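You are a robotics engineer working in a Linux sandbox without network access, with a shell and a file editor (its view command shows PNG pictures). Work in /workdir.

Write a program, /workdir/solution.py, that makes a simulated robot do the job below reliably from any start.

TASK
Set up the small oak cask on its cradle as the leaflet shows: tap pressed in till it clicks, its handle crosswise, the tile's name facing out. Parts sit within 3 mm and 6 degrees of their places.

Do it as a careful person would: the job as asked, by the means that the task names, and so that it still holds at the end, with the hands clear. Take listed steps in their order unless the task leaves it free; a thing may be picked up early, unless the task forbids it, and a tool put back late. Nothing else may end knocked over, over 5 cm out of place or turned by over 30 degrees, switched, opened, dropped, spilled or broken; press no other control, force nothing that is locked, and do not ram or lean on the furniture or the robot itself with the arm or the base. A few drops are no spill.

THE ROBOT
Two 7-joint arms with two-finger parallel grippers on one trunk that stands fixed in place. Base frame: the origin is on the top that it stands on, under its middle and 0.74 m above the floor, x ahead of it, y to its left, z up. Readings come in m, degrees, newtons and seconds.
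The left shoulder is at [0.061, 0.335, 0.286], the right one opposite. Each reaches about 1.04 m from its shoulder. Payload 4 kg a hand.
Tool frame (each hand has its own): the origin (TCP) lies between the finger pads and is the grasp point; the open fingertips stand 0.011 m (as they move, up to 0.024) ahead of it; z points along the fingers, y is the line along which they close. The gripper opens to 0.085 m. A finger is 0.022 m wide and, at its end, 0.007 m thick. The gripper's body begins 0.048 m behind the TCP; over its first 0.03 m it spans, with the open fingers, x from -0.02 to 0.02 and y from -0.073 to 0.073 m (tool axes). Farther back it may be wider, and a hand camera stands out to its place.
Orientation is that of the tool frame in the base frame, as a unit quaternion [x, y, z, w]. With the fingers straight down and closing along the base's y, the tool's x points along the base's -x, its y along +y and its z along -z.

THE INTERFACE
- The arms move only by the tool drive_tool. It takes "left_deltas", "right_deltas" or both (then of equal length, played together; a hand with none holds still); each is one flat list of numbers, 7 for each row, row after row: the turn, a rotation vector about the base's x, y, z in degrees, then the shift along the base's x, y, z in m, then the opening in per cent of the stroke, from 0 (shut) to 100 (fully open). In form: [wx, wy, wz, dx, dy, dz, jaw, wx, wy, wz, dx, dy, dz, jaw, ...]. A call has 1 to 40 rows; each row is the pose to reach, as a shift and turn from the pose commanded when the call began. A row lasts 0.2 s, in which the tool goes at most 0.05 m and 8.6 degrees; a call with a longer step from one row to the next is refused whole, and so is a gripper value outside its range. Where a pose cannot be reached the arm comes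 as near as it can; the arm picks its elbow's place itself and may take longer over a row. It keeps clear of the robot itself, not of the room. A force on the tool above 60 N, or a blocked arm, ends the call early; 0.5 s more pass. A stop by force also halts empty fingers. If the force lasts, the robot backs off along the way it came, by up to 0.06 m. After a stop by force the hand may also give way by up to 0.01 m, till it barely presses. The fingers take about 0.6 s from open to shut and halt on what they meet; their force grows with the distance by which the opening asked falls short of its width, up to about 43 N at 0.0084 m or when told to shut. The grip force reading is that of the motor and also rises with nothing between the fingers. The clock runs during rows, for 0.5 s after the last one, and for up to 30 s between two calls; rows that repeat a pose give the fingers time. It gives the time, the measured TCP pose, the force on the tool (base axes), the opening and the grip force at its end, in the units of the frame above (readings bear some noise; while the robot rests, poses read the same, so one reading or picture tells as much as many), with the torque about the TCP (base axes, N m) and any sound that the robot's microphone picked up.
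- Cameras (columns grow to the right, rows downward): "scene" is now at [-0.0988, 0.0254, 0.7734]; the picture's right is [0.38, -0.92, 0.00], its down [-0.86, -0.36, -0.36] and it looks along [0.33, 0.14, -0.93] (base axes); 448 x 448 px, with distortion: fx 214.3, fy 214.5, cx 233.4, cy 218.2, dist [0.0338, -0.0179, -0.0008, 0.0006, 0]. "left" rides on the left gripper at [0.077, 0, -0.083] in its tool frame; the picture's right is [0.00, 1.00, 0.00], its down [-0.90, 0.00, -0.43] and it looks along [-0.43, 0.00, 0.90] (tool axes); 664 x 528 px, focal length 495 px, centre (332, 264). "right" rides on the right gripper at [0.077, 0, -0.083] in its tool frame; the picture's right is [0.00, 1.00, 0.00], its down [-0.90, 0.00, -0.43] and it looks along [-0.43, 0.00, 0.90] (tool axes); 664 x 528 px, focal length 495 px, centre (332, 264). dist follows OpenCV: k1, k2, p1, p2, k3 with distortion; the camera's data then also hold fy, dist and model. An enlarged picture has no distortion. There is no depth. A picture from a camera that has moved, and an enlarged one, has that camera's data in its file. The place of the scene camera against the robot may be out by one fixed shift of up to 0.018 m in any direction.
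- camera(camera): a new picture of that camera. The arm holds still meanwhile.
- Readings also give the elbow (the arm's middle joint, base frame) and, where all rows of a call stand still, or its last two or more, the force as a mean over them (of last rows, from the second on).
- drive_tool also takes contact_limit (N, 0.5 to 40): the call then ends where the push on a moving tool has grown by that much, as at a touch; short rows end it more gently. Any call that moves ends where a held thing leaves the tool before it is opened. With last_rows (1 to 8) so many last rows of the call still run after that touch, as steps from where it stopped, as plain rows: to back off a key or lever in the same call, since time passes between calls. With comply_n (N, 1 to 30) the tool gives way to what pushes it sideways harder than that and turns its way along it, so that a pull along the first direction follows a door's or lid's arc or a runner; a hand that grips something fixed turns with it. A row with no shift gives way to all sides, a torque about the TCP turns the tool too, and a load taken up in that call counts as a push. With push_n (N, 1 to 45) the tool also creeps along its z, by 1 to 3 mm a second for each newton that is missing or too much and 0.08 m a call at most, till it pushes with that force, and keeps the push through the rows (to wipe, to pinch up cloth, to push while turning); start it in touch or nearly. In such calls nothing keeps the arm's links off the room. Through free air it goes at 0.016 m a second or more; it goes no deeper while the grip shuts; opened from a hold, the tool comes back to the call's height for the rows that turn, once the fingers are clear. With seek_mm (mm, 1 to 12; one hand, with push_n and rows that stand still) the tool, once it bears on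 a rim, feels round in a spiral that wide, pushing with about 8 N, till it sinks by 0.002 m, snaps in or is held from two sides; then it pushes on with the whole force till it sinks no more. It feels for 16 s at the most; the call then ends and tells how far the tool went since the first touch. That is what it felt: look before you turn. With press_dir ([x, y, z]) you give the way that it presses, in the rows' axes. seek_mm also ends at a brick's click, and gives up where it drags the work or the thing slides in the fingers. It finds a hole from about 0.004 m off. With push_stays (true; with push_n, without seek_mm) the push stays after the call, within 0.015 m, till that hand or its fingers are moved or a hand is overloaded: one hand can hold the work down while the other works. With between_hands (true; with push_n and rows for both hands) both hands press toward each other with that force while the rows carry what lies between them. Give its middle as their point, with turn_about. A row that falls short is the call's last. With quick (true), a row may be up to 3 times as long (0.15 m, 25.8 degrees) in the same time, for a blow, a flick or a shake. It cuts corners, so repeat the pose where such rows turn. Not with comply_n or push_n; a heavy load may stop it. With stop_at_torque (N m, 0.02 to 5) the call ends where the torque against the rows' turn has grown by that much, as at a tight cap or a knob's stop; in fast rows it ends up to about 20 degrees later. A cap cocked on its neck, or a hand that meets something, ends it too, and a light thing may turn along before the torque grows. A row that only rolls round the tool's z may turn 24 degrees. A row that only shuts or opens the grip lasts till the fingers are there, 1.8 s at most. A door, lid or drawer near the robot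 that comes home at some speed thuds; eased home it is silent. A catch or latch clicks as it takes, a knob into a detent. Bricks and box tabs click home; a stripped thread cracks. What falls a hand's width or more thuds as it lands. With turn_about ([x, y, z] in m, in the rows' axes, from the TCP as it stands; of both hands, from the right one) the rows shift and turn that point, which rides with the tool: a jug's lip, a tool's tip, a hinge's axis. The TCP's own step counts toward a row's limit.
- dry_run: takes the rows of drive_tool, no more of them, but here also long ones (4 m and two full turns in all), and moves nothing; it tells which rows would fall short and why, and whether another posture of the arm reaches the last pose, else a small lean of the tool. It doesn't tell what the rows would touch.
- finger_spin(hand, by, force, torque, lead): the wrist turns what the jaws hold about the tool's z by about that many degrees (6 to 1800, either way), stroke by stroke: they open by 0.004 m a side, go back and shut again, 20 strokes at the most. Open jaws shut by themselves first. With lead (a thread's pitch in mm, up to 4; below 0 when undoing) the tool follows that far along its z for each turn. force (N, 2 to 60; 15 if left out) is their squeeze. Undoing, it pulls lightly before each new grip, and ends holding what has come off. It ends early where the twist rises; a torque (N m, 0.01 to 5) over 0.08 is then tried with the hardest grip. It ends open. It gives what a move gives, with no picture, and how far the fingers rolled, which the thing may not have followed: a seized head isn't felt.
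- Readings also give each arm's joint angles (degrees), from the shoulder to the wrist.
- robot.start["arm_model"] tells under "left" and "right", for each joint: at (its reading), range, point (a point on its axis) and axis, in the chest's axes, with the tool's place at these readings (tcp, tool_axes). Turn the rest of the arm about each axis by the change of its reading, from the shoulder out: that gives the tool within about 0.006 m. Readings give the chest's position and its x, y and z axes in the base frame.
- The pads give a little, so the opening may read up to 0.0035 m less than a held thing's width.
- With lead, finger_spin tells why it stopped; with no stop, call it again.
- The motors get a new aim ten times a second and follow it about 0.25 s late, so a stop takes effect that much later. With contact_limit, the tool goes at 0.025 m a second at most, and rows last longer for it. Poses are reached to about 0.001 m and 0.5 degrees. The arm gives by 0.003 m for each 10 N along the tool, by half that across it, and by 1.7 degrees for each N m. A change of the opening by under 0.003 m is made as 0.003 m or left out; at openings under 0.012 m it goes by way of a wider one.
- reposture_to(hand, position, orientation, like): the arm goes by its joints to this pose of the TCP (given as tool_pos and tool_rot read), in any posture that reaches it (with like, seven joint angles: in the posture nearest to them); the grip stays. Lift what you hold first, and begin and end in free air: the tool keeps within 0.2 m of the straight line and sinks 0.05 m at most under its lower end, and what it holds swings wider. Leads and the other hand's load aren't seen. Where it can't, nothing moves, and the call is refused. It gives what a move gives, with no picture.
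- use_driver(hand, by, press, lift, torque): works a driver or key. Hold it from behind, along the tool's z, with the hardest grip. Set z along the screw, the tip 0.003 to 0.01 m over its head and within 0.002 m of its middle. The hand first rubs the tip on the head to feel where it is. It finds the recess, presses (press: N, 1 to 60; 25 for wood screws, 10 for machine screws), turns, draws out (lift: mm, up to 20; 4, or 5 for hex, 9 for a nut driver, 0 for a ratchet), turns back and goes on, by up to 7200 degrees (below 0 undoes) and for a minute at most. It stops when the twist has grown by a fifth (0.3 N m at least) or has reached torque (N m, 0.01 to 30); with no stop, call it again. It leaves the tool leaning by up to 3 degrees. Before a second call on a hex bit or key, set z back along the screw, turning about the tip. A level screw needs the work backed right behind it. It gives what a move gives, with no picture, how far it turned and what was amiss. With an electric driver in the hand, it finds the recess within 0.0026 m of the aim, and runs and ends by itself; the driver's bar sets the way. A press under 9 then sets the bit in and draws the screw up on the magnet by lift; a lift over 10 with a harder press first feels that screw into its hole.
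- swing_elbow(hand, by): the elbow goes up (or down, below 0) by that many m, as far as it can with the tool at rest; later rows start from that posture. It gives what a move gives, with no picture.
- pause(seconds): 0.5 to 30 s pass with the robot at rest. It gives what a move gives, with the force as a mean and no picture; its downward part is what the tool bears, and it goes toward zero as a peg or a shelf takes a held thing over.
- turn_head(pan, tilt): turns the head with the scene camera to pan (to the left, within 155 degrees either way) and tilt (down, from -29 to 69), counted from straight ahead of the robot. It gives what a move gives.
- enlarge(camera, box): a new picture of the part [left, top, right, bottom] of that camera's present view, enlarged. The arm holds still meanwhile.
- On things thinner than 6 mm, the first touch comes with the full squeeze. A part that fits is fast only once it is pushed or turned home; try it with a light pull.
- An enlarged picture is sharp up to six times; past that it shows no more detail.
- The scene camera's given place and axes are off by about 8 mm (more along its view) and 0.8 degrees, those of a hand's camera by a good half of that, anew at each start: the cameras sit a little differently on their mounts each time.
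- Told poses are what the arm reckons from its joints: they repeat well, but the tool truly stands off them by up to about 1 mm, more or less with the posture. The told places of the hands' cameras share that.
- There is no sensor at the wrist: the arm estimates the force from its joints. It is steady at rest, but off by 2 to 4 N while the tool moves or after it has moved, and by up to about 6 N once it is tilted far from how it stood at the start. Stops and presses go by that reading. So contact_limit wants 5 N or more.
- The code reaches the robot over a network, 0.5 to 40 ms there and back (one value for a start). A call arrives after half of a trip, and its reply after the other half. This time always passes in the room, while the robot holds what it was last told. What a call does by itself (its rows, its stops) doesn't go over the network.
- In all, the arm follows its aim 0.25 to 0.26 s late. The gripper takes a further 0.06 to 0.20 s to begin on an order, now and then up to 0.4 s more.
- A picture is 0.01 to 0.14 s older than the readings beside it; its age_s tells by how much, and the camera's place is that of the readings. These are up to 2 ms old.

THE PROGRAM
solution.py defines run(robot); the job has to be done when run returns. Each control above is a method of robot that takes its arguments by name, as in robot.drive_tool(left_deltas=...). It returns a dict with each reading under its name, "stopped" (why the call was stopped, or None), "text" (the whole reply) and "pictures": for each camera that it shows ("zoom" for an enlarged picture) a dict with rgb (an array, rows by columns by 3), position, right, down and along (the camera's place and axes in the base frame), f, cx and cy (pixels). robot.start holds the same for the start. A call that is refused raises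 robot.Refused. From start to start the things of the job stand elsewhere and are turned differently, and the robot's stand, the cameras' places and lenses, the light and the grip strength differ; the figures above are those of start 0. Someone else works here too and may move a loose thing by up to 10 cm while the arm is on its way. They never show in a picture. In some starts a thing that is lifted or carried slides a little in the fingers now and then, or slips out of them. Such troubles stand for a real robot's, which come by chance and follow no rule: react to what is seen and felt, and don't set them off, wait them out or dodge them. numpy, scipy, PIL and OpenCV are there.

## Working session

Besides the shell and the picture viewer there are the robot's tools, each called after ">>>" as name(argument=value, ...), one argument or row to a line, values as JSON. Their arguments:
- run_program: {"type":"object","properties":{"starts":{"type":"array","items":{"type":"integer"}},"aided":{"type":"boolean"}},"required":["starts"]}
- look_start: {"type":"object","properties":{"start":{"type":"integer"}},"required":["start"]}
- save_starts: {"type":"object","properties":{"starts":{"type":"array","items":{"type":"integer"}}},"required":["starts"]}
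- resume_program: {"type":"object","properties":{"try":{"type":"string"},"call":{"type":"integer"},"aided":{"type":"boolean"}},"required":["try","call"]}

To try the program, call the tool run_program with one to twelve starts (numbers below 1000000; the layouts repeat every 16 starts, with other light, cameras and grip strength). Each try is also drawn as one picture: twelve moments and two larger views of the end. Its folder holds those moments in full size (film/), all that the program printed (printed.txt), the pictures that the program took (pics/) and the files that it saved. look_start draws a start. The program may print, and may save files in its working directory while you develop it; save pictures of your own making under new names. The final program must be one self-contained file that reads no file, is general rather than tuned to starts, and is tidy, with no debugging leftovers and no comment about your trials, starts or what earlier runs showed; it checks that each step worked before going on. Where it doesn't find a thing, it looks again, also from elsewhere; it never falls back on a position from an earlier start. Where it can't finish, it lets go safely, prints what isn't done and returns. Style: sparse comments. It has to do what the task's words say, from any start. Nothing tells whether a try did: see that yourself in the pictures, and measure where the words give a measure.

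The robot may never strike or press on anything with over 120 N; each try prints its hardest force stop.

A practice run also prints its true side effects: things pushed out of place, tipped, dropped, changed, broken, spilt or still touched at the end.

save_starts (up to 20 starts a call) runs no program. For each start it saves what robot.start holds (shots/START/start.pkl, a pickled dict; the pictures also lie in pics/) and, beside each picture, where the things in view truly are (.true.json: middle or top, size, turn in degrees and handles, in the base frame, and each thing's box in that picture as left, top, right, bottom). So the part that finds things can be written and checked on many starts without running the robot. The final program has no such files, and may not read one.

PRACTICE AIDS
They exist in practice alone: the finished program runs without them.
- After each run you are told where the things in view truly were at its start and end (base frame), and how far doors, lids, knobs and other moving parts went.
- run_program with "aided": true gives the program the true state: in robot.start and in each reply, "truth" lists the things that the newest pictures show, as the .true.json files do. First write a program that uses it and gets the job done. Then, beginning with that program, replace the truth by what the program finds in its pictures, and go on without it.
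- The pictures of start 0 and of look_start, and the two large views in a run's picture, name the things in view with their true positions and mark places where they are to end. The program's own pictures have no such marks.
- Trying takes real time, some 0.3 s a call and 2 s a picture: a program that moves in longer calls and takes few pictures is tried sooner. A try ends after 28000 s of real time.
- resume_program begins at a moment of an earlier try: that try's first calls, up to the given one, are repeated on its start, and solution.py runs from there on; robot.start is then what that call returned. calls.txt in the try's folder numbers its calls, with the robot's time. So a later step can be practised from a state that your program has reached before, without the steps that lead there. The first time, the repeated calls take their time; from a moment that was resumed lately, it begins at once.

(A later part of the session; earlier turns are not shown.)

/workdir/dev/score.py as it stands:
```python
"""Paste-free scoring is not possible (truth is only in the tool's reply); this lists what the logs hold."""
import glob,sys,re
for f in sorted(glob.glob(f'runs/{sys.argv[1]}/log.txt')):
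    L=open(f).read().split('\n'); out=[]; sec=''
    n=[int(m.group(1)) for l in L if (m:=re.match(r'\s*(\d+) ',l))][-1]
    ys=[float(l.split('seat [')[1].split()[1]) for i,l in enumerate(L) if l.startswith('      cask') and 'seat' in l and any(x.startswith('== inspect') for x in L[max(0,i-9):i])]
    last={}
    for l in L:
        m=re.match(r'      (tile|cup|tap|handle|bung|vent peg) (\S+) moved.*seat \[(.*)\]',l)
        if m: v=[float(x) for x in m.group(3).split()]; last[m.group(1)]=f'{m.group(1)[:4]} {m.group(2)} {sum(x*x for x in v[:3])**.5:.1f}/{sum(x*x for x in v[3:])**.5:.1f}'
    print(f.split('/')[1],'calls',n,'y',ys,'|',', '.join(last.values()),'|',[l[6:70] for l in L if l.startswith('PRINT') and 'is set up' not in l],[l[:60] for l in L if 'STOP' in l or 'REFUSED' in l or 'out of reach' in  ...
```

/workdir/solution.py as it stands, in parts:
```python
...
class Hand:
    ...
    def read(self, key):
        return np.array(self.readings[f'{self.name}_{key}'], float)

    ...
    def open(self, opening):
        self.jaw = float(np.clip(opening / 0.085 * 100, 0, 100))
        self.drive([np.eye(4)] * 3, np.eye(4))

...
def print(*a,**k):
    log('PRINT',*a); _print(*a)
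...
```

```bash
cd /workdir && python3 dev/score.py '066*'; python3 dev/score.py '063*'; awk '/== press_home tap/{f=1} f' runs/066_start218/log.txt | cut -c1-200 | head -100
```

```text
066_start216 calls 219 y [-1.5, -1.33] | tile 0.76 0.5/0.8, cup 0.96 0.5/0.3, tap 0.84 0.2/1.0, hand 0.92 0.4/1.4, bung 0.87 0.1/0.7, vent 0.81 0.1/0.2 | [] []
066_start217 calls 220 y [-0.22, -0.31] | tile 0.93 0.1/0.4, cup 0.88 0.4/0.3, tap 0.78 0.3/1.6, hand 0.81 0.4/1.1, bung 0.82 0.1/0.5, vent 0.78 0.1/0.7 | [] []
066_start218 calls 265 y [2.47, 1.66, 1.68] | tile 0.75 0.3/0.7, cup 0.96 0.7/0.4, tap 0.93 0.5/0.7, hand 0.94 0.6/2.0, bung 0.89 0.2/0.7, vent 0.89 0.2/0.3 | ['Trying again: the tap did not click.'] []
066_start219 calls 219 y [0.25, 0.13] | tile 0.74 0.2/0.8, cup 0.97 0.8/0.5, tap 0.90 0.5/2.5, hand 0.82 0.6/1.5, bung 0.90 0.2/0.6, vent 0.83 0.1/0.4 | [] []
066_start220 calls 220 y [-1.09, -1.13] | tile 0.75 0.1/0.3, cup 0.96 0.5/0.4, tap 0.84 0.3/2.4, hand 0.98 0.3/0.8, bung 0.87 0.2/0.7, vent 0.85 0.1/0.3 | [] []
066_start221 calls 220 y [-1.07, -1.19] | tile 0.90 0.4/0.2, cup 0.95 0.6/0.4, tap 0.91 0.3/2.2, hand 0.79 0.5/1.3, bung 0.91 0.1/0.8, vent 0.85 0.2/0.4 | [] []
066_start222 calls 219 y [1.5, 1.44] | tile 0.98 0.2/0.5, cup 0.94 0.6/0.3, tap 0.89 0.6/2.6, hand 0.84 0.3/0.9, bung 0.83 0.4/0.6, vent 0.83 0.2/0.1 | [] []
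066_start223 calls 242 y [-2.8, -2.08, -0.15, -0.16] | tile 0.74 0.1/0.1, cup 0.96 0.4/0.4, tap 0.88 0.5/2.0, hand 0.95 0.6/1.4, bung 0.83 0.3/0.4, vent 0.87 0.2/0.4 | [] []
066_start224 calls 216 y [0.47, 0.39] | tile 0.76 0.6/0.7, cup 0.96 0.5/0.4, tap 0.93 0.5/1.6, hand 0.95 0.3/1.2, bung 0.85 0.5/0.8, vent 0.83 0.2/0.6 | [] []
066_start225 calls 218 y [-0.36, -0.38] | tile 0.73 0.1/0.5, cup 0.94 0.4/0.3, tap 0.90 0.4/1.7, hand 0.86 0.4/1.3, bung 0.81 0.3/0.5, vent 0.80 0.2/0.5 | [] []
066_start226 calls 228 y [-1.44, -1.45] | tile 0.81 0.2/0.6, cup 0.93 0.5/0.5, tap 0.93 0.3/2.0, hand 0.80 0.3/0.8, bung 0.86 0.2/0.8, vent 0.81 0.2/0.5 | ['Trying again: the cup is not where it was expected.'] []
066_start227 calls 253 y [-0.46, -0.45] | tile 0.74 0.5/0.3, cup 0.96 0.7/0.4, tap 0.87 0.5/2.0, hand 0.88 0.2/1.4, bung 0.85 0.3/0.9, vent 0.91 0.2/0.4 | ['Trying again: the cup is not where it was expected.', 'Trying again: the right hand was stopped on its way.'] ['  76 drive r [179.3  96.3 206.1] F [-0.4, 0.2, 0.3] [-0.4, 0']
063_start204 calls 217 y [0.06, 0.16] | tile 0.73 0.3/0.5, cup 0.95 0.7/0.3, tap 0.84 0.4/1.6, hand 0.85 0.5/1.4, bung 0.81 0.1/0.7, vent 0.81 0.2/0.3 | [] []
063_start205 calls 230 y [1.2, 1.33] | tile 0.74 0.5/0.9, cup 0.95 0.3/0.4, tap 0.83 0.4/1.3, hand 0.86 0.3/1.4, bung 0.81 0.1/1.1, vent 0.87 0.4/1.2 | ['Trying again: the tile does not sit right.'] []
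063_start206 calls 229 y [-2.77, -0.81, -0.7] | tile 0.78 0.3/0.7, cup 0.96 0.5/0.3, tap 0.88 0.3/1.7, hand 0.86 0.3/1.7, bung 0.89 0.1/0.6, vent 0.89 0.2/0.2 | [] []
063_start207 calls 218 y [0.07, 0.1] | tile 0.78 0.4/0.6, cup 0.96 0.6/0.2, tap 0.91 0.6/2.1, hand 0.84 0.6/1.0, bung 0.85 0.1/0.9, vent 0.87 0.2/0.3 | [] []
063_start208 calls 172 y [] | tile 1.00 1.6/0.4, cup 0.94 0.8/0.1 | ['Trying again: the cask does not sit right.', 'Trying again: the cask does not sit right.', 'Trying again: the cask does not sit right.', 'Trying again: the cask does not sit right.', 'Gave up, since the cask does not sit right. Not done: the cask, '] []
063_start209 calls 225 y [-0.43, -0.36] | tile 0.77 0.1/0.7, cup 0.95 0.2/0.2, tap 0.93 0.5/2.5, hand 0.85 0.3/1.5, bung 0.83 0.3/0.7, vent 0.81 0.2/0.6 | ['Trying again: the cup is not where it was expected.'] []
063_start210 calls 217 y [0.86, 0.88] | tile 0.75 0.2/0.3, cup 0.96 0.5/0.5, tap 0.88 0.6/1.7, hand 0.84 0.3/1.2, bung 0.83 0.3/0.5, vent 0.87 0.2/0.3 | [] []
063_start211 calls 229 y [-0.17, -0.13] | tile 0.74 0.6/0.6, cup 0.92 0.3/0.3, tap 0.82 0.4/1.4, hand 0.81 0.4/1.6, bung 0.82 0.2/0.5, vent 0.89 0.2/0.4 | ['Trying again: the cup is not where it was expected.'] []
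063_start212 calls 247 y [-1.31, -1.35] | tile 0.74 0.2/0.3, cup 0.93 0.4/0.4, tap 0.91 0.6/2.0, hand 0.85 0.5/1.5, bung 0.84 0.5/0.8, vent 0.87 0.1/0.2 | ['Trying again: the bung is not where it was expected.', 'Trying again: the bung is not where it was expected.', 'Trying again: the bung is not where it was expected.', 'Trying again: the bung is not where it was expected.'] ['  94 drive r [284.5 144.4 189.4] F [-0.8, 0.5, -1.9] [1.3, 2']
063_start213 calls 241 y [1.52, 1.64] | tile 0.75 0.2/0.4, cup 0.95 0.4/0.4, tap 0.84 0.6/2.4, hand 0.87 0.4/1.8, bung 0.85 0.2/0.7, vent 0.83 0.1/0.2 | ['Trying again: the right hand was stopped on its way.'] ['  68 drive r [119.8 122.8 277.2] F [0.8, 1.9, -0.2] [-1.6, 2', 'REFUSED reposture_to left it found no way there; nothing mov']
063_start214 calls 220 y [0.46, 0.44] | tile 0.72 0.8/1.7, cup 0.94 0.6/0.3, tap 0.89 0.6/1.2, hand 0.89 0.5/1.4, bung 0.82 0.2/1.0, vent 0.83 0.1/0.3 | [] []
063_start215 calls 219 y [1.31, 1.39] | tile 0.82 0.5/0.7, cup 0.94 0.6/0.4, tap 0.93 0.6/2.4, hand 0.81 0.5/1.1, bung 0.80 0.1/0.1, vent 0.91 0.4/1.2 | [] []
== press_home tap 105
  106 drive l [286.1 297.9 124.6] F [-1.3, 2.8, -0.2] [-1.6, 0.9, 42.8] w 0.0 g 37.6 J [-38  27  -2 136 139 -51 -17]   
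  107 drive l [285.9 278.5 101.1] F [-1.4, 2.3, 0.0] [-1.7, 0.9, 42.9] w 0.0 g 37.8 J [-36  31  -4 139 133 -45 -14]   
  108 drive l [287.6 274.9 101.3] F [-0.2, 9.0, -0.6] [-1.7, 0.8, 42.9] w 0.0 g 37.2 J [-36  30  -4 140 132 -44 -14]   
  109 drive l [288.  274.6 101.9] [285.4  95.1 185.9] F [-2.2, 12.8, -0.2] [-2.1, 2.0, 44.4] w 0.0 g 36.7 J [-35  30  -4 140 132 -44 -14]   
  110 drive l [288.  274.3 101.8] [285.2  95.  185.7] F [-2.2, 15.0, -0.7] [-0.4, -0.7, 44.6] w 0.0 g 36.8 J [-35  30  -4 140 132 -43 -14]   
  111 drive l [289.1 273.7 101.4] [285.1  95.  185.5] F [-3.2, 25.9, 0.1] [-1.8, -8.7, 47.0] w 0.0 g 36.9 J [-35  30  -4 140 131 -43 -14]   
  112 drive l [288.6 272.9 101.2] [285.2  95.  185.6] F [-2.6, 28.0, 0.8] [-1.7, -12.6, 45.2] w 0.0 g 36.8 J [-35  29  -5 140 131 -42 -14]   
  113 drive l [288.8 272.5 100.9] [285.1  95.  185.2] F [-3.3, 34.0, 3.7] [-1.4, -18.8, 46.7] w 0.0 g 37.0 J [-35  29  -5 141 131 -42 -14]   
  114 drive l [288.7 272.3 101. ] [285.   95.  185.1] F [-5.9, 36.5, 5.9] [-0.3, -22.7, 45.6] w 0.0 g 37.8 J [-34  29  -5 141 131 -41 -15]   
  115 drive l [288.3 271.9 101.1] [285.1  95.  185.2] F [-6.3, 37.4, 8.8] [-0.6, -25.3, 45.0] w 0.0 g 36.7 J [-34  28  -5 142 130 -40 -15]   
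  116 drive l [288.1 271.3 101.5] [285.1  94.9 185.2] F [-9.5, 40.7, 11.0] [0.5, -23.7, 44.4] w 0.0 g 37.0 J [-33  26  -6 142 130 -39 -16]   
  117 drive l [285.  271.9 106. ] [285.4  94.2 185.5] F [0.8, 26.4, -3.3] [2.6, -6.3, 39.4] w 0.0 g 37.4 J [-34  26  -5 142 130 -40 -16]   
  118 drive l [283.  271.5 111. ] [285.2  92.1 185.8] F [1.2, 25.1, -3.3] [-0.8, -5.6, 45.7] w 0.0 g 36.1 J [-34  26  -4 142 132 -43 -16]   
  119 drive l [281.7 271.9 112.1] [285.2  90.1 185.6] F [3.1, 15.1, -1.3] [0.9, -1.2, 44.4] w 0.0 g 36.9 J [-35  27  -4 141 133 -45 -15]   
  120 drive l [281.1 272.4 112.6] [285.3  89.8 185.8] F [0.4, 5.5, -1.6] [0.2, 0.6, 44.3] w 0.0 g 36.5 J [-35  28  -4 140 133 -46 -15]   
  121 drive l [285.2 298.  124.6] F [-0.3, 3.0, -1.3] [0.3, 1.7, 43.8] w 0.0 g 37.6 J [-37  27  -1 136 139 -52 -18]   
  122 drive l [285.5 298.1 124.4] F [0.0, 1.1, -0.8] [0.4, 1.8, 43.9] w 44.5 g 0.1 J [-37  27  -1 136 139 -52 -18]   
123 see l slack [ 0.    0.04 -0.1   0.02 -0.03  0.01]
      cradle 0.65 moved [ 0.08 -1.62 -0.    0.    0.01  0.07] 
      cask 0.78 moved [ 0.14 -3.35  0.19  0.25  0.87 -0.01] seat [-0.04 -1.34  0.07  0.18  0.67 -0.01]
      tap 0.80 moved [ 2.42  0.31  4.98 -2.22  1.07 -0.35] seat [-2.33  0.64  0.47 -2.69 -1.17 -0.56]
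!! TROUBLE in press_home the tap did not click
!! TROUBLE in fit_part the tap did not click
PRINT Trying again: the tap did not click.
== recover  123
  124 drive l [285.  298.3 291. ] F [-0.6, 3.3, -1.4] [0.3, 2.0, 43.9] w 44.5 g 0.1 J [-35   3   2 122 149 -83 -41]   
  125 repos l [360.2 640.6 300. ] F [-1.2, 1.5, -0.6] [0.3, 1.9, 43.9] w 44.5 g 0.2 J [-46  18  -1  87   0  76  16]   
  126 drive r [285.6  90.8 190.9] F [-1.1, 1.6, -1.2] [0.3, 1.2, 0.5] w 74.5 g 0.1 J [  59   24    1  100   -7   48 -143]   
  127 drive r [285.7  90.5 290.1] F [-1.1, 1.6, -1.2] [1.7, -0.3, -1.5] w 74.5 g 0.1 J [  60   18    2   89   -6   65 -146]   
  128 repos r [ 399.6 -250.1  300.5] F [-1.1, 1.7, -1.2] [0.0, 0.4, 0.4] w 74.5 g 0.0 J [ 12   7  -1 101   0  72  17]   
== fit_part tap 128
== hold_down  128
  129 drive r [ 399.6 -250.1  300.4] F [-1.1, 1.7, -1.2] [0.1, 0.4, 0.4] w 64.4 g 0.1 J [ 12   7  -1 101   0  72  17]   
  130 repos r [287.7  82.2 289.8] F [-1.1, 1.6, -1.2] [1.0, 1.3, 1.0] w 64.4 g 0.1 J [  57   17    0   90   -6   64 -145]   
  131 drive r [287.4  82.  246.8] F [-1.1, 1.6, -1.2] [-0.4, -0.1, 1.2] w 64.4 g 0.0 J [  57   20    0   95   -7   58 -144]   
132 see r slack [-0.01 -0.01  0.04  0.03  0.02  0.02]
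      cradle 0.96 moved [-0.17 -0.47  0.    0.01 -0.    0.14] 
      cask 0.84 moved [-0.28  2.31 -0.09  0.09 -0.56  0.12] seat [-0.13  1.44 -0.01  0.26  0.12 -0.02]
  133 drive r [285.7  94.6 195.4] F [-1.1, 1.6, -1.2] [0.2, 0.6, 1.5] w 64.4 g 0.1 J [  58   24    0   99   -7   48 -144]   
  134 drive r [285.5  94.4 187.8] F [-1.1, 1.5, -1.2] [0.3, -1.8, 5.7] w 64.7 g 2.0 J [  58   24    0  100   -7   47 -144]   
  135 drive r [286.   94.5 187.6] F [-1.1, 1.6, -1.2] [-1.4, -4.0, 22.0] w 64.7 g 18.7 J [  58   24    0  100   -8   47 -143]   
  136 drive r [286.   94.4 187.6] F [-1.1, 1.6, -1.2] [-2.6, -4.9, 36.6] w 64.7 g 18.2 J [  58   24    0  101   -8   46 -143]   
  137 drive r [285.9  94.3 187.5] F [-1.1, 1.6, -1.2] [-1.3, -1.6, 41.5] w 65.2 g 19.5 J [  57   24   -1  101   -8   46 -142]   
== press_home tap 137
  138 drive l [284.9 297.4 125.8] F [-0.7, 2.6, -1.6] [-1.2, -1.3, 41.4] w 0.0 g 37.5 J [-60  30 -30 136 -28  43 145]   
  139 drive l [284.6 279.1 102.4] F [0.0, 3.1, -1.3] [-1.1, -1.2, 41.3] w 0.0 g 37.7 J [-57  35 -32 138 -31  35 146]   
  140 drive l [285.8 274.3 102.3] F [-1.0, 9.5, 0.4] [-1.0, -1.3, 41.4] w 0.0 g 37.3 J [-57  35 -33 139 -32  33 146]   
  141 drive l [286.3 273.9 103.2] [285.9  94.3 187.4] F [-1.1, 12.2, -0.1] [-1.5, 0.0, 44.4] w 0.0 g 37.0 J [-57  34 -33 139 -32  33 146]   
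  142 drive l [286.6 273.4 103.4] [284.4  94.7 186.2] F [-1.8, 19.0, 0.7] [-1.2, -2.9, 43.7] w 0.0 g 36.9 J [-56  34 -33 140 -33  33 146]   
  143 drive l [286.6 272.9 104.4] [284.3  94.7 185.9] F [-2.5, 23.9, -0.2] [-2.8, -10.2, 48.1] w 0.0 g 37.0 J [-56  34 -33 140 -33  32 146]   
  144 drive l [286.6 272.5 105.2] [284.2  94.7 185.8] F [-4.2, 28.8, 1.3] [0.8, -12.7, 45.1] w 0.0 g 36.5 J [-56  33 -34 140 -33  32 146]   
  145 drive l [286.5 272.  105.2] [284.2  94.7 185.8] F [-3.0, 37.0, -0.1] [-0.9, -21.9, 48.7] w 0.0 g 37.3 J [-57  33 -34 140 -34  31 146]   
  146 drive l [287.6 271.6 104.1] [284.2  94.7 185.8] F [-2.7, 37.6, -0.7] [0.6, -24.3, 46.4] w 0.0 g 37.4 J [-56  32 -34 141 -34  30 145]   
  147 drive l [284.9 270.6 105.6] [284.4  94.5 185.9] F [-8.5, 47.2, 7.3] [0.8, -24.8, 46.3] w 0.0 g 36.7 J [-57  32 -35 142 -34  30 145]   heard: snap
  148 drive l [283.8 270.7 105.8] [284.9  93.7 186. ] F [4.7, 24.2, -7.0] [1.3, -9.4, 42.1] w 0.0 g 37.0 J [-58  32 -35 142 -35  30 146]   
  149 drive l [281.5 271.2 107.4] [284.8  92.9 186.3] F [6.3, 11.9, -4.6] [2.3, -3.2, 41.4] w 0.0 g 36.7 J [-58  33 -34 141 -33  32 146]   
  150 drive l [280.  271.7 107.4] [284.7  92.8 186.3] F [1.8, 7.3, -2.1] [0.0, -0.8, 45.4] w 0.0 g 37.0 J [-58  34 -34 140 -33  33 146]   
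  151 drive l [284.7 297.9 125.4] F [-0.1, 1.3, -1.1] [0.1, -0.5, 45.6] w 0.0 g 37.7 J [-59  30 -30 136 -29  43 146]   
  152 drive l [284.8 298.2 125.7] F [-2.0, 2.1, -1.3] [0.1, -0.2, 45.3] w 44.5 g 0.1 J [-59  30 -30 135 -28  44 145]   
153 see l slack [-0.01  0.04 -0.07  0.03  0.03 -0.01]
      cradle 0.71 moved [-0.37 -1.47 -0.    0.01 -0.01  0.07] 
      cask 0.79 moved [-0.47 -0.98 -0.04 -0.15  1.64  0.24] seat [-0.21  1.95 -0.05  0.1   1.76  0.15]
      tap 0.79 moved [ 1.07 -1.12 -0.33 -3.88 -0.32  0.26] seat [ 0.02  0.59  0.02 -2.25 -0.17  0.02]
== fit_part handle 153
== take handle 153
== plan handle 153
   plan: side 125.0 93.0 lean 30.0 roll 0.0
  154 drive l [284.3 297.2 290.8] F [-0.6, 2.9, -1.3] [-0.1, -0.3, 45.2] w 44.5 g 0.0 J [-66   4 -31 121 -30  82 136]   
  155 repos l [242.1 465.5 290.4] F [-0.7, 1.9, -2.6] [0.0, 0.5, 45.0] w 44.5 g 0.1 J [-73   0  -3 118 -24  82 -46]   
  156 drive l [241.1 465.5  94.2] F [1.2, 3.0, -1.0] [0.1, 0.5, 44.7] w 44.5 g 0.1 J [-73  26  -3 137 -36  41 -23]   
157 see l slack [ 0.04  0.7  -0.64 -0.01  0.   -0.01]
      tap holder 1.00 moved [-3.14  0.93 -0.01 -0.    0.02 -0.42] 
      handle 0.96 moved [-3.17  0.78  0.26  0.    0.07  0.03] seat [-0.03 -0.01  0.27  0.01  0.05  0.45]
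  158 drive l [247.6 456.5  81.8] F [-0.5, 2.0, -1.9] [0.2, 0.6, 44.8] w 58.5 g 0.0 J [-72  29  -5 138 -38  37 -21]   
  159 drive l [257.9 442.3  51. ] F [0.5, 2.7, -2.1] [0.2, 0.6, 44.8] w 58.5 g 0.0 J [-74  36 -10 141 -47  28 -14]   
160 see l slack [ 0.01  0.75 -0.52  0.02 -0.   -0.  ]
      tap holder 0.96 moved [-0.14  0.05 -0.01 -0.    0.02  0.01] 
      handle 0.95 moved [-0.13  0.02  0.15 -0.02  0.2  -0.13] seat [-0.03 -0.05  0.43 -0.01  0.23  0.31]
  161 drive l [257.9 442.4  51.4] F [0.3, 2.8, -2.2] [0.3, 0.7, 44.8] w 37.5 g 46.8 J [-74  35 -10 141 -47  28 -14]   
  162 drive l [257.5 442.5  76.1] F [1.3, 2.9, -1.7] [0.2, 0.8, 44.7] w 37.5 g 46.5 J [-72  30  -7 140 -43  34 -19]   
== hold_down  162
== set_in handle 162
  163 drive l [290.  246.8 174. ] F [-1.0, 2.5, 0.0] [0.4, 0.7, 44.7] w 37.5 g 46.9 J [-36  12 -23 134 -32  50 -54]   
164 see l slack [-0.01  0.03 -0.1  -0.05 -0.    0.01]
      cradle 0.83 moved [ 0.23 -1.59 -0.    0.01  0.   -0.14] 
      cask 0.70 moved [ 0.48 -0.45  0.03  0.16 -0.3  -0.33] seat [ 0.03  3.12 -0.04  0.25  1.46 -0.04]
      tap 0.79 moved [ 1.01  1.34  0.7   1.29  0.87 -0.54] seat [ 0.65  0.67  0.32 -1.26  0.52 -0.21]
      handle 0.89 moved [-0.07 -0.01 -0.42 -0.09  0.15  0.28] inhand [11.71 -0.08 40.56]
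  165 drive l [289.2 244.7 152.8] F [-1.7, 2.8, -0.7] [0.4, 0.9, 44.6] w 37.5 g 46.9 J [-37  15 -26 137 -32  44 -52]   
166 see l slack [ 0.    0.02 -0.04 -0.05  0.01  0.01]
      cradle 0.84 moved [-0.13 -0.5  -0.    0.01  0.   -0.03] 
      cask 0.71 moved [-0.18 -0.17  0.03  0.03 -0.54 -0.04] seat [-0.03  3.47 -0.01  0.26  0.92 -0.06]
      tap 0.80 moved [ 0.18  0.    0.17  0.13 -0.04 -0.12] seat [ 0.68  0.53  0.39 -1.67  0.45 -0.29]
      handle 0.92 moved [ 0.23  0.   -0.01 -0.07  0.09  0.05] inhand [11.74 -0.13 40.45]
  167 drive l [288.6 243.9 147.2] F [-1.0, 1.1, -0.3] [0.5, 0.8, 44.5] w 37.5 g 46.4 J [-37  16 -26 137 -33  42 -51]   
  168 drive l [287.7 244.3 139. ] F [-0.6, 3.3, -0.5] [0.6, 0.7, 44.7] w 37.5 g 47.1 J [-37  18 -26 138 -34  40 -50]   
  169 drive l [287.9 244.2 128.7] F [-1.1, 1.8, 5.5] [0.5, 0.7, 44.6] w 37.5 g 46.8 J [-36  20 -26 139 -34  37 -49]   
  170 drive l [287.8 244.2 128.9] F [-0.2, 1.7, -0.6] [0.6, 0.6, 44.7] w 51.2 g 0.0 J [-36  19 -26 139 -34  37 -49]   
  171 drive l [289.4 264.4 162.9] F [0.0, 2.9, -0.9] [0.7, 0.5, 44.7] w 51.2 g 0.0 J [-40  13 -23 135 -30  48 -50]   
```

```bash
cd /workdir && cat dev/t53.py; python3 dev/t53.py 2>&1 | tail -50 | cut -c1-220; ls runs/066_start218 | grep -v "^[pscv][0-9]"
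```

```text
import glob,re,sys
import numpy as np
np.set_printoptions(precision=1,suppress=True,linewidth=200)
for f in sorted(sum((glob.glob(f'runs/{p}/log.txt') for p in sys.argv[1:]),[])):
    L=open(f).read().split('\n')
    plan=[L[i+1][9:] for i,l in enumerate(L) if l.startswith('== plan tap')][:1]
    for i,l in enumerate(L):
        if l.startswith('== press_home tap'):
            P=[];F=[];snap=None
            for m in L[i+3:i+14]:
                g=re.search(r'drive l \[(.*?)\] .*?F \[(.*?)\] .*J \[(.*?)\]',m)
                if not g: break
                P.append(np.array(g.group(1).split(),float)); F.append(np.array(g.group(2).split(','),float)); J=g.group(3).split()
                if 'snap' in m: snap=len(P); break
            k=int(np.argmax([x[1] for x in F]))
            print(f.split('/')[1][9:],plan[0][5:],'q5',J[4],'snap',snap,'Fmax',F[k],'sum',np.sum(F[:k+1],0)[[0,2]],'drift',P[k]-P[0])
calls.txt
film
film.png
log.txt
pics
printed.txt
solution.py
```

View /workdir/runs/066_start218/film.png

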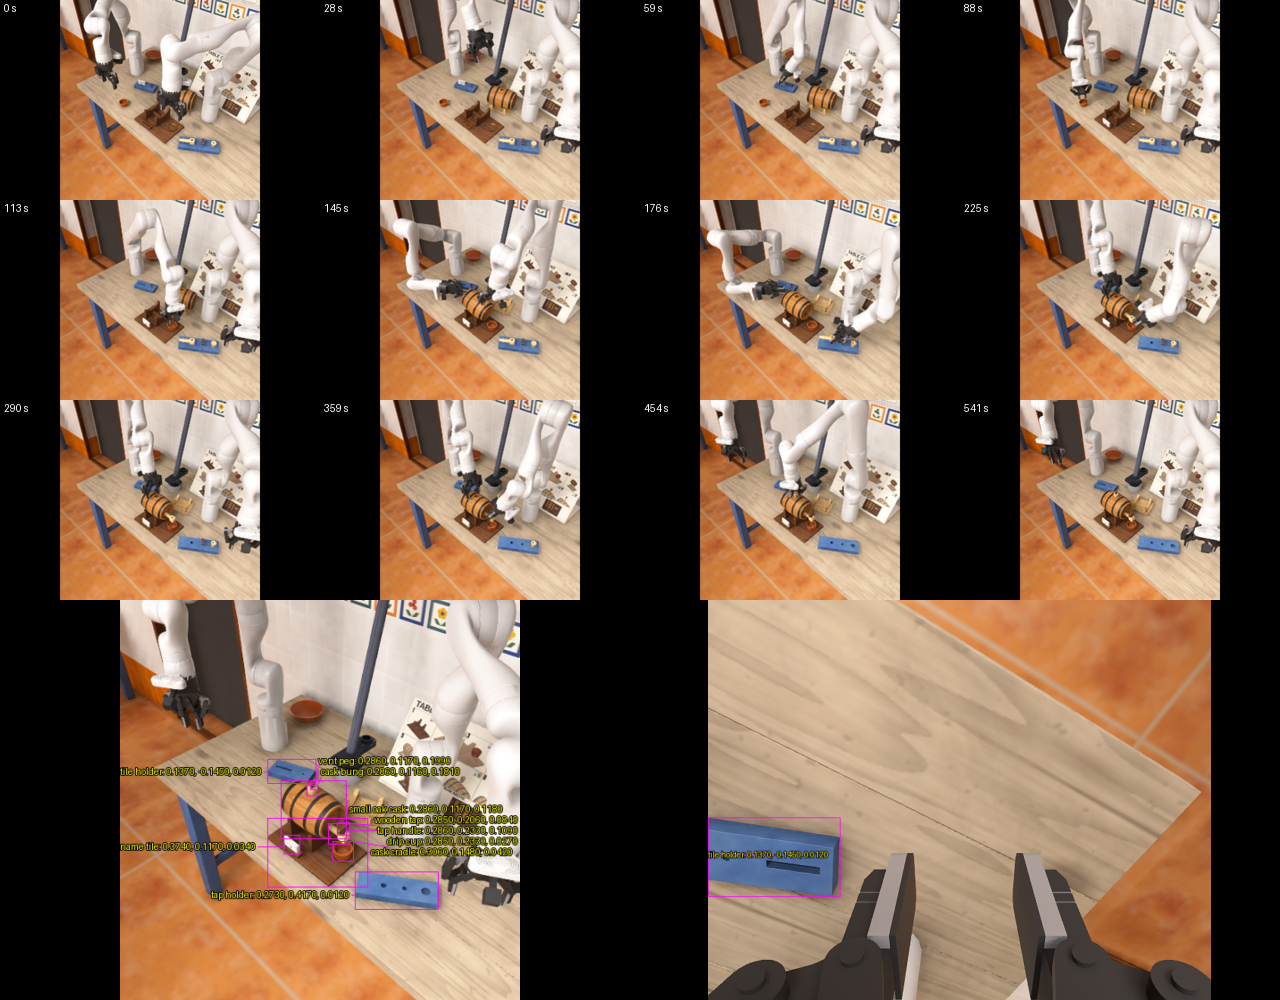

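```bash
cd /workdir && python3 dev/t53.py '063*' '066*' '058*' 2>&1 | cut -c1-200
```

```text
192 113.0 95.0 lean 25.0 roll -15.0 q5 -22 snap 5 Fmax [-3.5 27.2  2.7] sum [-8.4  5.1] drift [-0.8 -2.3  1.7]
193 110.0 90.0 lean 20.0 roll 0.0 q5 -25 snap 5 Fmax [-5.  28.4  7.1] sum [-4.3  6. ] drift [-0.3 -2.5  1.2]
194 111.0 90.0 lean 20.0 roll 0.0 q5 -24 snap 5 Fmax [-5.2 28.1  5.8] sum [-5.9  3.4] drift [-0.7 -2.7  1.5]
195 -84.0 -90.0 lean 30.0 roll 0.0 q5 1 snap 8 Fmax [-3.4 39.9  1. ] sum [-17.3   0.7] drift [-1.1 -9.8 -0.8]
196 -73.0 -90.0 lean 30.0 roll 0.0 q5 -34 snap 7 Fmax [-5.9 36.3  5.1] sum [-12.3  -3.1] drift [ 1.3 -2.6 -0.2]
197 -61.0 -90.0 lean 35.0 roll 0.0 q5 -20 snap 7 Fmax [-4.8 46.4  5. ] sum [-0.3  1.7] drift [-0.1 -3.4  2. ]
198 61.0 90.0 lean 15.0 roll 0.0 q5 -29 snap 5 Fmax [-4.  29.   3.8] sum [-15.3   0.9] drift [ 0.  -2.6  0.1]
199 -53.0 -90.0 lean 45.0 roll 0.0 q5 149 snap None Fmax [-6.4 40.5 11.7] sum [-25.8  22.9] drift [ 1.1 -3.  -0.2]
199 -53.0 -90.0 lean 45.0 roll 0.0 q5 -22 snap 7 Fmax [-11.5  41.    2.1] sum [-14.1   7.3] drift [ 0.8 -3.3  3.2]
201 115.0 90.0 lean 15.0 roll 0.0 q5 -28 snap None Fmax [-2.9 34.3 -1.6] sum [-8.5 17.2] drift [ -0.8 -56.4   7.5]
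201 115.0 90.0 lean 15.0 roll 0.0 q5 -27 snap None Fmax [-2.2 35.2  1.4] sum [-9.6 15.1] drift [  0.4 -56.1   2.5]
201 115.0 90.0 lean 15.0 roll 0.0 q5 -27 snap None Fmax [-2.6 46.2 -0.3] sum [-17.1   7.8] drift [ -0.3 -54.8   2. ]
201 115.0 90.0 lean 15.0 roll 0.0 q5 -27 snap None Fmax [-3.3 46.4  0.2] sum [-14.8   7.8] drift [  2.2 -52.7  -1.3]
202 -55.0 -90.0 lean 40.0 roll 0.0 q5 127 snap 6 Fmax [-5.2 31.9  6.6] sum [-7.   9.6] drift [ 1.5 -2.3  1.2]
203 -71.0 -90.0 lean 30.0 roll 0.0 q5 -26 snap 5 Fmax [-6.7 26.1  1. ] sum [-11.5  -2.9] drift [ 1.1 -2.7  0.5]
204 59.0 90.0 lean 15.0 roll 0.0 q5 -31 snap 5 Fmax [-2.1 29.7 -0.8] sum [-0.9  2.6] drift [-0.6 -2.7  2.5]
205 95.0 90.0 lean 15.0 roll 0.0 q5 -28 snap 5 Fmax [-1.1 29.4  6.4] sum [0.1 9.5] drift [ 0.4 -2.2 -0.9]
206 -69.0 -90.0 lean 35.0 roll 0.0 q5 -6 snap 6 Fmax [-2.8 32.7  5.7] sum [-7.1 23.1] drift [-0.4 -5.6  0.2]
207 -110.0 -90.0 lean 30.0 roll 0.0 q5 -18 snap 4 Fmax [-5.7 23.6  6. ] sum [-11.7   6.6] drift [-0.2 -2.   1.2]
209 110.0 90.0 lean 20.0 roll 0.0 q5 -26 snap 5 Fmax [-5.3 26.7  3. ] sum [-10.3   0.7] drift [-0.6 -2.5  1.7]
210 111.0 90.0 lean 20.0 roll 0.0 q5 -25 snap 4 Fmax [-3.5 19.2  5.9] sum [-4.7  5.1] drift [-0.5 -2.4  2. ]
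211 -84.0 -90.0 lean 30.0 roll 0.0 q5 1 snap 6 Fmax [-4.7 34.1 -1.6] sum [-14.1   6.4] drift [-0.6 -3.2  3.3]
212 -73.0 -90.0 lean 30.0 roll 0.0 q5 -35 snap 6 Fmax [-7.9 35.   4.4] sum [-16.7   0.9] drift [ 0.3 -2.6  1. ]
213 -61.0 -90.0 lean 35.0 roll 0.0 q5 -30 snap 4 Fmax [-3.1 22.4  7.2] sum [-7.   8.1] drift [-0.3 -1.8  0.4]
214 61.0 90.0 lean 15.0 roll 0.0 q5 -27 snap 6 Fmax [ 1.2 35.9  0.5] sum [-2.4  5.9] drift [-1.3 -2.9  2.3]
215 -53.0 -90.0 lean 45.0 roll 0.0 q5 149 snap 5 Fmax [-2.3 26.9  7.3] sum [-3.8 13.2] drift [-0.1 -2.4  2.2]
216 131.0 94.0 lean 21.0 roll -15.0 q5 -19 snap 6 Fmax [ 1.7 31.9  3.4] sum [4.6 7.3] drift [-0.5 -2.6  2.5]
217 115.0 90.0 lean 15.0 roll 0.0 q5 -30 snap 5 Fmax [ 1.  26.7  4.8] sum [2.6 7.2] drift [-0.8 -2.5  1.9]
218 -56.0 -90.0 lean 40.0 roll 0.0 q5 132 snap None Fmax [-9.5 40.7 11. ] sum [-35.4  28.8] drift [ 0.5 -3.6  0.2]
218 -56.0 -90.0 lean 40.0 roll 0.0 q5 -34 snap 8 Fmax [-8.5 47.2  7.3] sum [-24.8   8.6] drift [-0.9 -3.7  3.3]
219 -71.0 -90.0 lean 30.0 roll 0.0 q5 -26 snap 5 Fmax [-6.9 29.6  2.2] sum [-4.7  7.3] drift [ 1.2 -2.6  2.3]
220 59.0 90.0 lean 15.0 roll 0.0 q5 -32 snap 6 Fmax [-0.7 35.2  4.7] sum [-1.9  0.5] drift [-0.4 -2.6  0.3]
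221 95.0 90.0 lean 15.0 roll 0.0 q5 -28 snap 6 Fmax [-2.5 34.9  7.5] sum [-5.7 21.7] drift [-0.3 -3.1 -0.8]
222 -69.0 -90.0 lean 35.0 roll 0.0 q5 -6 snap 6 Fmax [-4.9 38.2  7.4] sum [-10.5  19.9] drift [-0.1 -2.5  1.7]
223 -110.0 -90.0 lean 30.0 roll 0.0 q5 -19 snap 6 Fmax [-5.8 34.2 -7.8] sum [ -9.2 -11.8] drift [-0.2 -7.2  2.1]
224 113.0 95.0 lean 25.0 roll -15.0 q5 -22 snap 4 Fmax [ 0.  20.7  7.7] sum [-0.5 14.8] drift [-0.5 -2.1  2.2]
225 110.0 90.0 lean 20.0 roll 0.0 q5 -25 snap 4 Fmax [-3.9 19.8  3.8] sum [-2.1  2.5] drift [ 0.2 -2.1  1.4]
226 111.0 90.0 lean 20.0 roll 0.0 q5 -25 snap 5 Fmax [-2.9 24.3  9.5] sum [-12.3  12.5] drift [-1.3 -2.5  1.7]
227 -84.0 -90.0 lean 30.0 roll 0.0 q5 1 snap 6 Fmax [-5.1 33.9  4. ] sum [-10.9   9.9] drift [-0.7 -3.   2.7]
```

```bash
cd /workdir && python3 dev/build.py && python3 - <<'E'
import ast,re,collections
src=open('solution.py').read(); t=ast.parse(src)
defs=set()
for n in ast.walk(t):
    if isinstance(n,(ast.FunctionDef,ast.ClassDef)): defs.add(n.name)
    if isinstance(n,ast.Assign):
        for x in n.targets:
            for y in ast.walk(x):
                if isinstance(y,ast.Name): defs.add(y.id)
                if isinstance(y,ast.Attribute): defs.add(y.attr)
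words=collections.Counter(re.findall(r'\w+',src))
print('once:',[d for d in defs if words[d]<2])
L=src.split('\n'); print(len(L),collections.Counter(min(len(l)//5*5,200) for l in L if len(l)>115))
for i,l in enumerate(L,1):
    if len(l)>120: print(i,len(l),l.strip()[:70])
E
cat src/10_shape.py src/40_arm.py; tail -12 src/00_geom.py; python3 -m pyflakes solution.py 2>&1 | head
```

```text
once: ['run']
1802 Counter({115: 22, 120: 10, 125: 5, 130: 3})
191 121 curves.append((A + np.linspace(0, 1, 2 * n + 1)[1::2, None] * (B - A),
286 125 s.lathe([(10.2, 12.5), (9.1, 42.3), (10.9, 46.7), (10.9, 50.8), (7.3, 
877 122 """Goes by the joints to the first pose of path; tells whether it stan
1013 125 return not (hides(self.fixtures, 0, 0.04) or any(hides(body, 0.03, 0.0
1062 121 pairs = [pair for pair in pairs if agreement(*pair, self.parts) > 0.5]
1071 123 return sum(agreement(view, part, self.parts) for view in views for par
1107 121 return [Grip(grip(side, lean, tip, width), width * MM, abs(lean - lean
1114 121 It counts as set in once no more than the share leeway of that depth i
1224 122 on_block = grips((180,), (20, 15, 25, 10, 30), (0, 0, -7), 23.8) + gri
1225 133 on_shank = [Grip(turn(EX, roll) @ grip(180, lean, (26 + 0.3 * lean, 0,
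1247 129 butt=(-13, 0, -3), force=52, out=(-1, 0, 0), steady=True, clicks=True,
1298 130 plans.append((least + 2 * min(least, 4) + worth - option.cost - apart(
1481 125 """Picks the fingers' slew on the rim, to the front if there is room; 
1488 125 least, near = max(((room(T, start), T) for T in (rest @ shift(x, -0.02
1572 131 if plan := self.plan_cask(hand, rest, seat, [T @ inv(HALF_SAG) for T i
1591 124 hand.reach(*(above(cask.place @ roll @ inv(cask.place) @ hand.place, 0


# ---------------------------------------------------------------- shapes (sizes in mm)

class Shape:
    """A part's edges and volume, in its own frame."""

    def __init__(self, spacing):
        self.spacing = spacing
        self.curves, self.cones, self.solids, self.hollows = [], [], [], []

    def count(self, length):
        return max(2, int(length / self.spacing))

    def path(self, *corners, closed=False):
        corners = np.array(corners + corners[:1] * closed, float)
        for a, b in zip(corners, corners[1:]):
            n = self.count(np.linalg.norm(b - a))
            P = a + np.linspace(0, 1, 2 * n + 1)[1::2, None] * (b - a)
            self.curves.append((P * MM, np.tile(unit(b - a), (n, 1))))

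    def arc(self, at, radius, height, first=0, last=360):
        n = self.count(radius * np.radians(last - first))
        a = np.radians(np.linspace(first, last, 2 * n + 1)[1::2])
        P = np.c_[radius * np.cos(a), radius * np.sin(a), np.full(n, height)]
        self.curves.append((carry(at, P * MM), np.c_[-np.sin(a), np.cos(a), 0 * a] @ at[:3, :3].T))

    def prism(self, outline, low, high, at=np.eye(4), hollow=False, edges='lhs'):
        """A convex outline (anticlockwise) drawn out along z; edges at its low and high end and its sides."""
        xy = np.array(outline, float)
        normal = unit(np.roll(xy, -1, 0) - xy) @ [[0, -1], [1, 0]]
        reach = (normal * xy).sum(1)

        def depth(P):
            Q = carry(inv(at), P) / MM
            return np.minimum((reach - Q[:, :2] @ normal.T).min(1), np.minimum(Q[:, 2] - low, high - Q[:, 2]))

        (self.hollows if hollow else self.solids).append(depth)
        ends = [carry(at, np.c_[xy, np.full(len(xy), z)] * MM) / MM for z in (low, high)]
        for key, end in zip('lh', ends):
            if key in edges:
                self.path(*end, closed=True)
        if 's' in edges:
            for a, b in zip(*ends):
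                self.path(a, b)

    def box(self, x, y, z, **how):
        self.prism([(x[0], y[0]), (x[1], y[0]), (x[1], y[1]), (x[0], y[1])], *z, **how)

    def lathe(self, profile, rings=(), at=np.eye(4), hollow=False):
        """A profile of (radius, height) turned about z; rings are the corners that show as circles."""
        r, z = np.array(profile, float).T

        def depth(P):
            Q = carry(inv(at), P) / MM
            side = np.interp(Q[:, 2], z, r) - np.hypot(Q[:, 0], Q[:, 1])
            return np.minimum(side, np.minimum(Q[:, 2] - z[0], z[-1] - Q[:, 2]))

        (self.hollows if hollow else self.solids).append(depth)
        for i in rings:
            self.arc(at, r[i], z[i])
        for i in range(len(r) - 1):
            if not hollow and z[i + 1] - z[i] > 1.5:
                n = self.count(z[i + 1] - z[i])
                self.cones.append((at, r[i] * MM, z[i] * MM, r[i + 1] * MM, z[i + 1] * MM, n))

    def depth(self, P):
        """How many mm each point lies inside the part; below 0 outside."""
        d = np.max([f(P) for f in self.solids], axis=0)
        for f in self.hollows:
            d = np.minimum(d, -f(P))
        return d

    def edges(self, eye):
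        """Points and directions of the creases, and of the outline as it is seen from eye."""
        curves = list(self.curves)
        for at, r0, z0, r1, z1, n in self.cones:
            e = carry(inv(at), eye)
            cosine = (r0 + (r1 - r0) / (z1 - z0) * (e[2] - z0)) / max(np.hypot(e[0], e[1]), 1e-6)
            if abs(cosine) < 0.97:
                for a in np.arctan2(e[1], e[0]) + np.arccos(cosine) * np.array([1, -1]):
                    A, B = carry(at, [[r * np.cos(a), r * np.sin(a), z] for r, z in ((r0, z0), (r1, z1))])
                    curves.append((A + np.linspace(0, 1, 2 * n + 1)[1::2, None] * (B - A), np.tile(unit(B - A), (n, 1))))
        return np.vstack([c[0] for c in curves]), np.vstack([c[1] for c in curves])

    def finish(self):
        P = np.vstack([self.edges(eye)[0] for eye in (EX + 0.1 * EY, EY + 0.1 * EZ, EZ + 0.1 * EX)])
        self.low, self.high = P.min(0) - 0.004, P.max(0) + 0.004
        return self

    def hides(self, eye, P):
        """Which points the part hides from eye."""
        ray = unit(eye - P)
        with np.errstate(divide='ignore', invalid='ignore'):
            bounds = (np.array([self.low, self.high])[:, None] - P) / ray
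        near = np.maximum(np.nanmax(bounds.min(0), axis=1), 0.0008)
        far = np.minimum(np.nanmin(bounds.max(0), axis=1), np.linalg.norm(eye - P, axis=1))
        hidden = far > near
        if hidden.any():
            t = near[hidden, None] + (far - near)[hidden, None] * np.linspace(0, 1, 32) ** 2
            Q = P[hidden, None] + t[..., None] * ray[hidden, None]
            hidden[hidden] = (self.depth(Q.reshape(-1, 3)).reshape(t.shape) > 0.15).any(1)
        return hidden


ALONG_X = frame(EX, EY)
ALONG_Y = frame(EY, EZ)


# ---------------------------------------------------------------- arms

def hover(side, lean=0.0, at=(0, 0, 0)):
    """A downward tool pose with the camera toward azimuth side; lean tips the wrist toward the camera's side."""
    return shift(at) @ turn(EZ, side) @ turn(EY, lean) @ turn(EX, 180)


def gaze(target, distance, side, slant=0.0):
    """The tool pose whose camera looks at target from azimuth side, slant degrees off the vertical."""
    T = hover(side, slant - 25.5)
    camera = T @ CAMERA
    return shift(target - distance * camera[:3, 2] - camera[:3, 3]) @ T


def back(T, distance):
    return T @ shift(0, 0, -distance)


def above(T, height):
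    return shift(0, 0, height) @ T


def euler(order, angles):
    return Rotation.from_euler(order, angles).as_matrix()


class Arm:
    """An arm's joint angles in closed form, good to a few degrees."""
    SWIVELS = np.radians(np.arange(-90, 91, 10))

    def __init__(self, start, name):
        model = start['arm_model'][name]
        points = np.array(model['point']) @ start['chest axes'] + start['chest position']
        self.shoulder = np.r_[points[0, :2], points[1, 2]]
        self.upper, self.fore = np.linalg.norm(points[[3, 5]] - points[[1, 3]], axis=1)
        self.reach = np.linalg.norm(np.subtract(model['tcp'], model['point'][5]))
        self.low, self.high = np.array(model['range']).T
        self.inward = 0.18 if name == 'left' else 0.4
        up = np.sign(model['axis'][0][2])
        self.signs = np.array([up, 1, -up, 1, -up, 1, -up])

    def postures(self, T):
        """Joint angles for each swivel of the elbow and either wrist flip, and the degrees left to the nearest limit.

        An elbow that swings in toward the other arm counts as at a limit.
        """
        wrist = back(T, self.reach)[:3, 3] - self.shoulder
        span = np.clip(np.linalg.norm(wrist), 0.12, self.upper + self.fore - 1e-4)
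        line = unit(wrist)
        along = (span ** 2 + self.upper ** 2 - self.fore ** 2) / (2 * span)
        up = unit(EZ - line * line[2])
        round_ = np.outer(np.cos(self.SWIVELS), up) + np.outer(np.sin(self.SWIVELS), np.cross(line, up))
        elbow = along * line + np.sqrt(self.upper ** 2 - along ** 2) * round_
        q = np.zeros((len(elbow), 7))
        q[:, 0], q[:, 1] = np.arctan2(elbow[:, 1], elbow[:, 0]), np.arccos(elbow[:, 2] / self.upper)
        behind = elbow[:, :2] @ wrist[:2] < 0
        q[behind, 0] += np.pi
        q[behind, 1] *= -1
        fore = np.einsum('nji,nj->ni', euler('ZY', q[:, :2]), unit(span * line - elbow))
        q[:, 2], q[:, 3] = np.arctan2(fore[:, 1], fore[:, 0]), np.arccos(fore[:, 2])
        rest = (euler('ZY', q[:, :2]) @ euler('ZY', q[:, 2:4])).transpose(0, 2, 1) @ T[:3, :3] @ np.diag([-1, -1, 1])
        q[:, 4], q[:, 5] = np.arctan2(rest[:, 1, 2], rest[:, 0, 2]), np.arccos(np.clip(rest[:, 2, 2], -1, 1))
        q[:, 6] = np.arctan2(rest[:, 2, 1], -rest[:, 2, 0])
        flipped = q * [1, 1, 1, 1, 1, -1, 1] + np.pi * np.array([0, 0, 0, 0, 1, 0, 1])
        q = (np.degrees(np.vstack([q, flipped])) * self.signs + 180) % 360 - 180
        margin = np.minimum(q - self.low, self.high - q)
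        margin[:, 3] = np.minimum(2 * margin[:, 3], q[:, 3] - 15)
        aside = self.inward + np.sign(self.shoulder[1]) * elbow[:, 1]
        return q, np.minimum(margin.min(1), np.tile(3 + 500 * aside, 2))

    def follow(self, path):
        """The best posture to begin a chain of poses with, and its worth: below -50 where it cannot be followed."""
        q, margin = map(np.array, zip(*(self.postures(T) for T in path)))
        torn = (np.abs(np.diff(q, axis=0)) > 170).any((0, 2))
        least = margin.min(0) - 3
        worth = np.minimum(least, 15) - 100 * (torn | (least < 0))
        worth -= np.tile(np.abs(np.degrees(self.SWIVELS)), 2) / 4 + 0.02 * np.abs(q[0, :, 4])
        return q[0, worth.argmax()], worth.max()


def interpolate(way, step, swing):
    """Poses along way, at most step (m) and swing (degrees) apart, and closer at either end."""
    marks = np.r_[0, np.cumsum([max(d / step, a / swing, 1e-6) for d, a in map(apart, way, way[1:])])]
    speed = np.ones(int(np.ceil(marks[-1])) + 2 * (marks[-1] > 1))
    speed[[0, -1]] = 0.5
    rows = []
    for s in np.interp(np.cumsum(speed) / speed.sum() * marks[-1], marks, range(len(way))):
        i = min(int(s), len(way) - 2)
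        rows.append(between(way[i], way[i + 1], s - i))
    return rows
python3.13: No module named pyflakes
```

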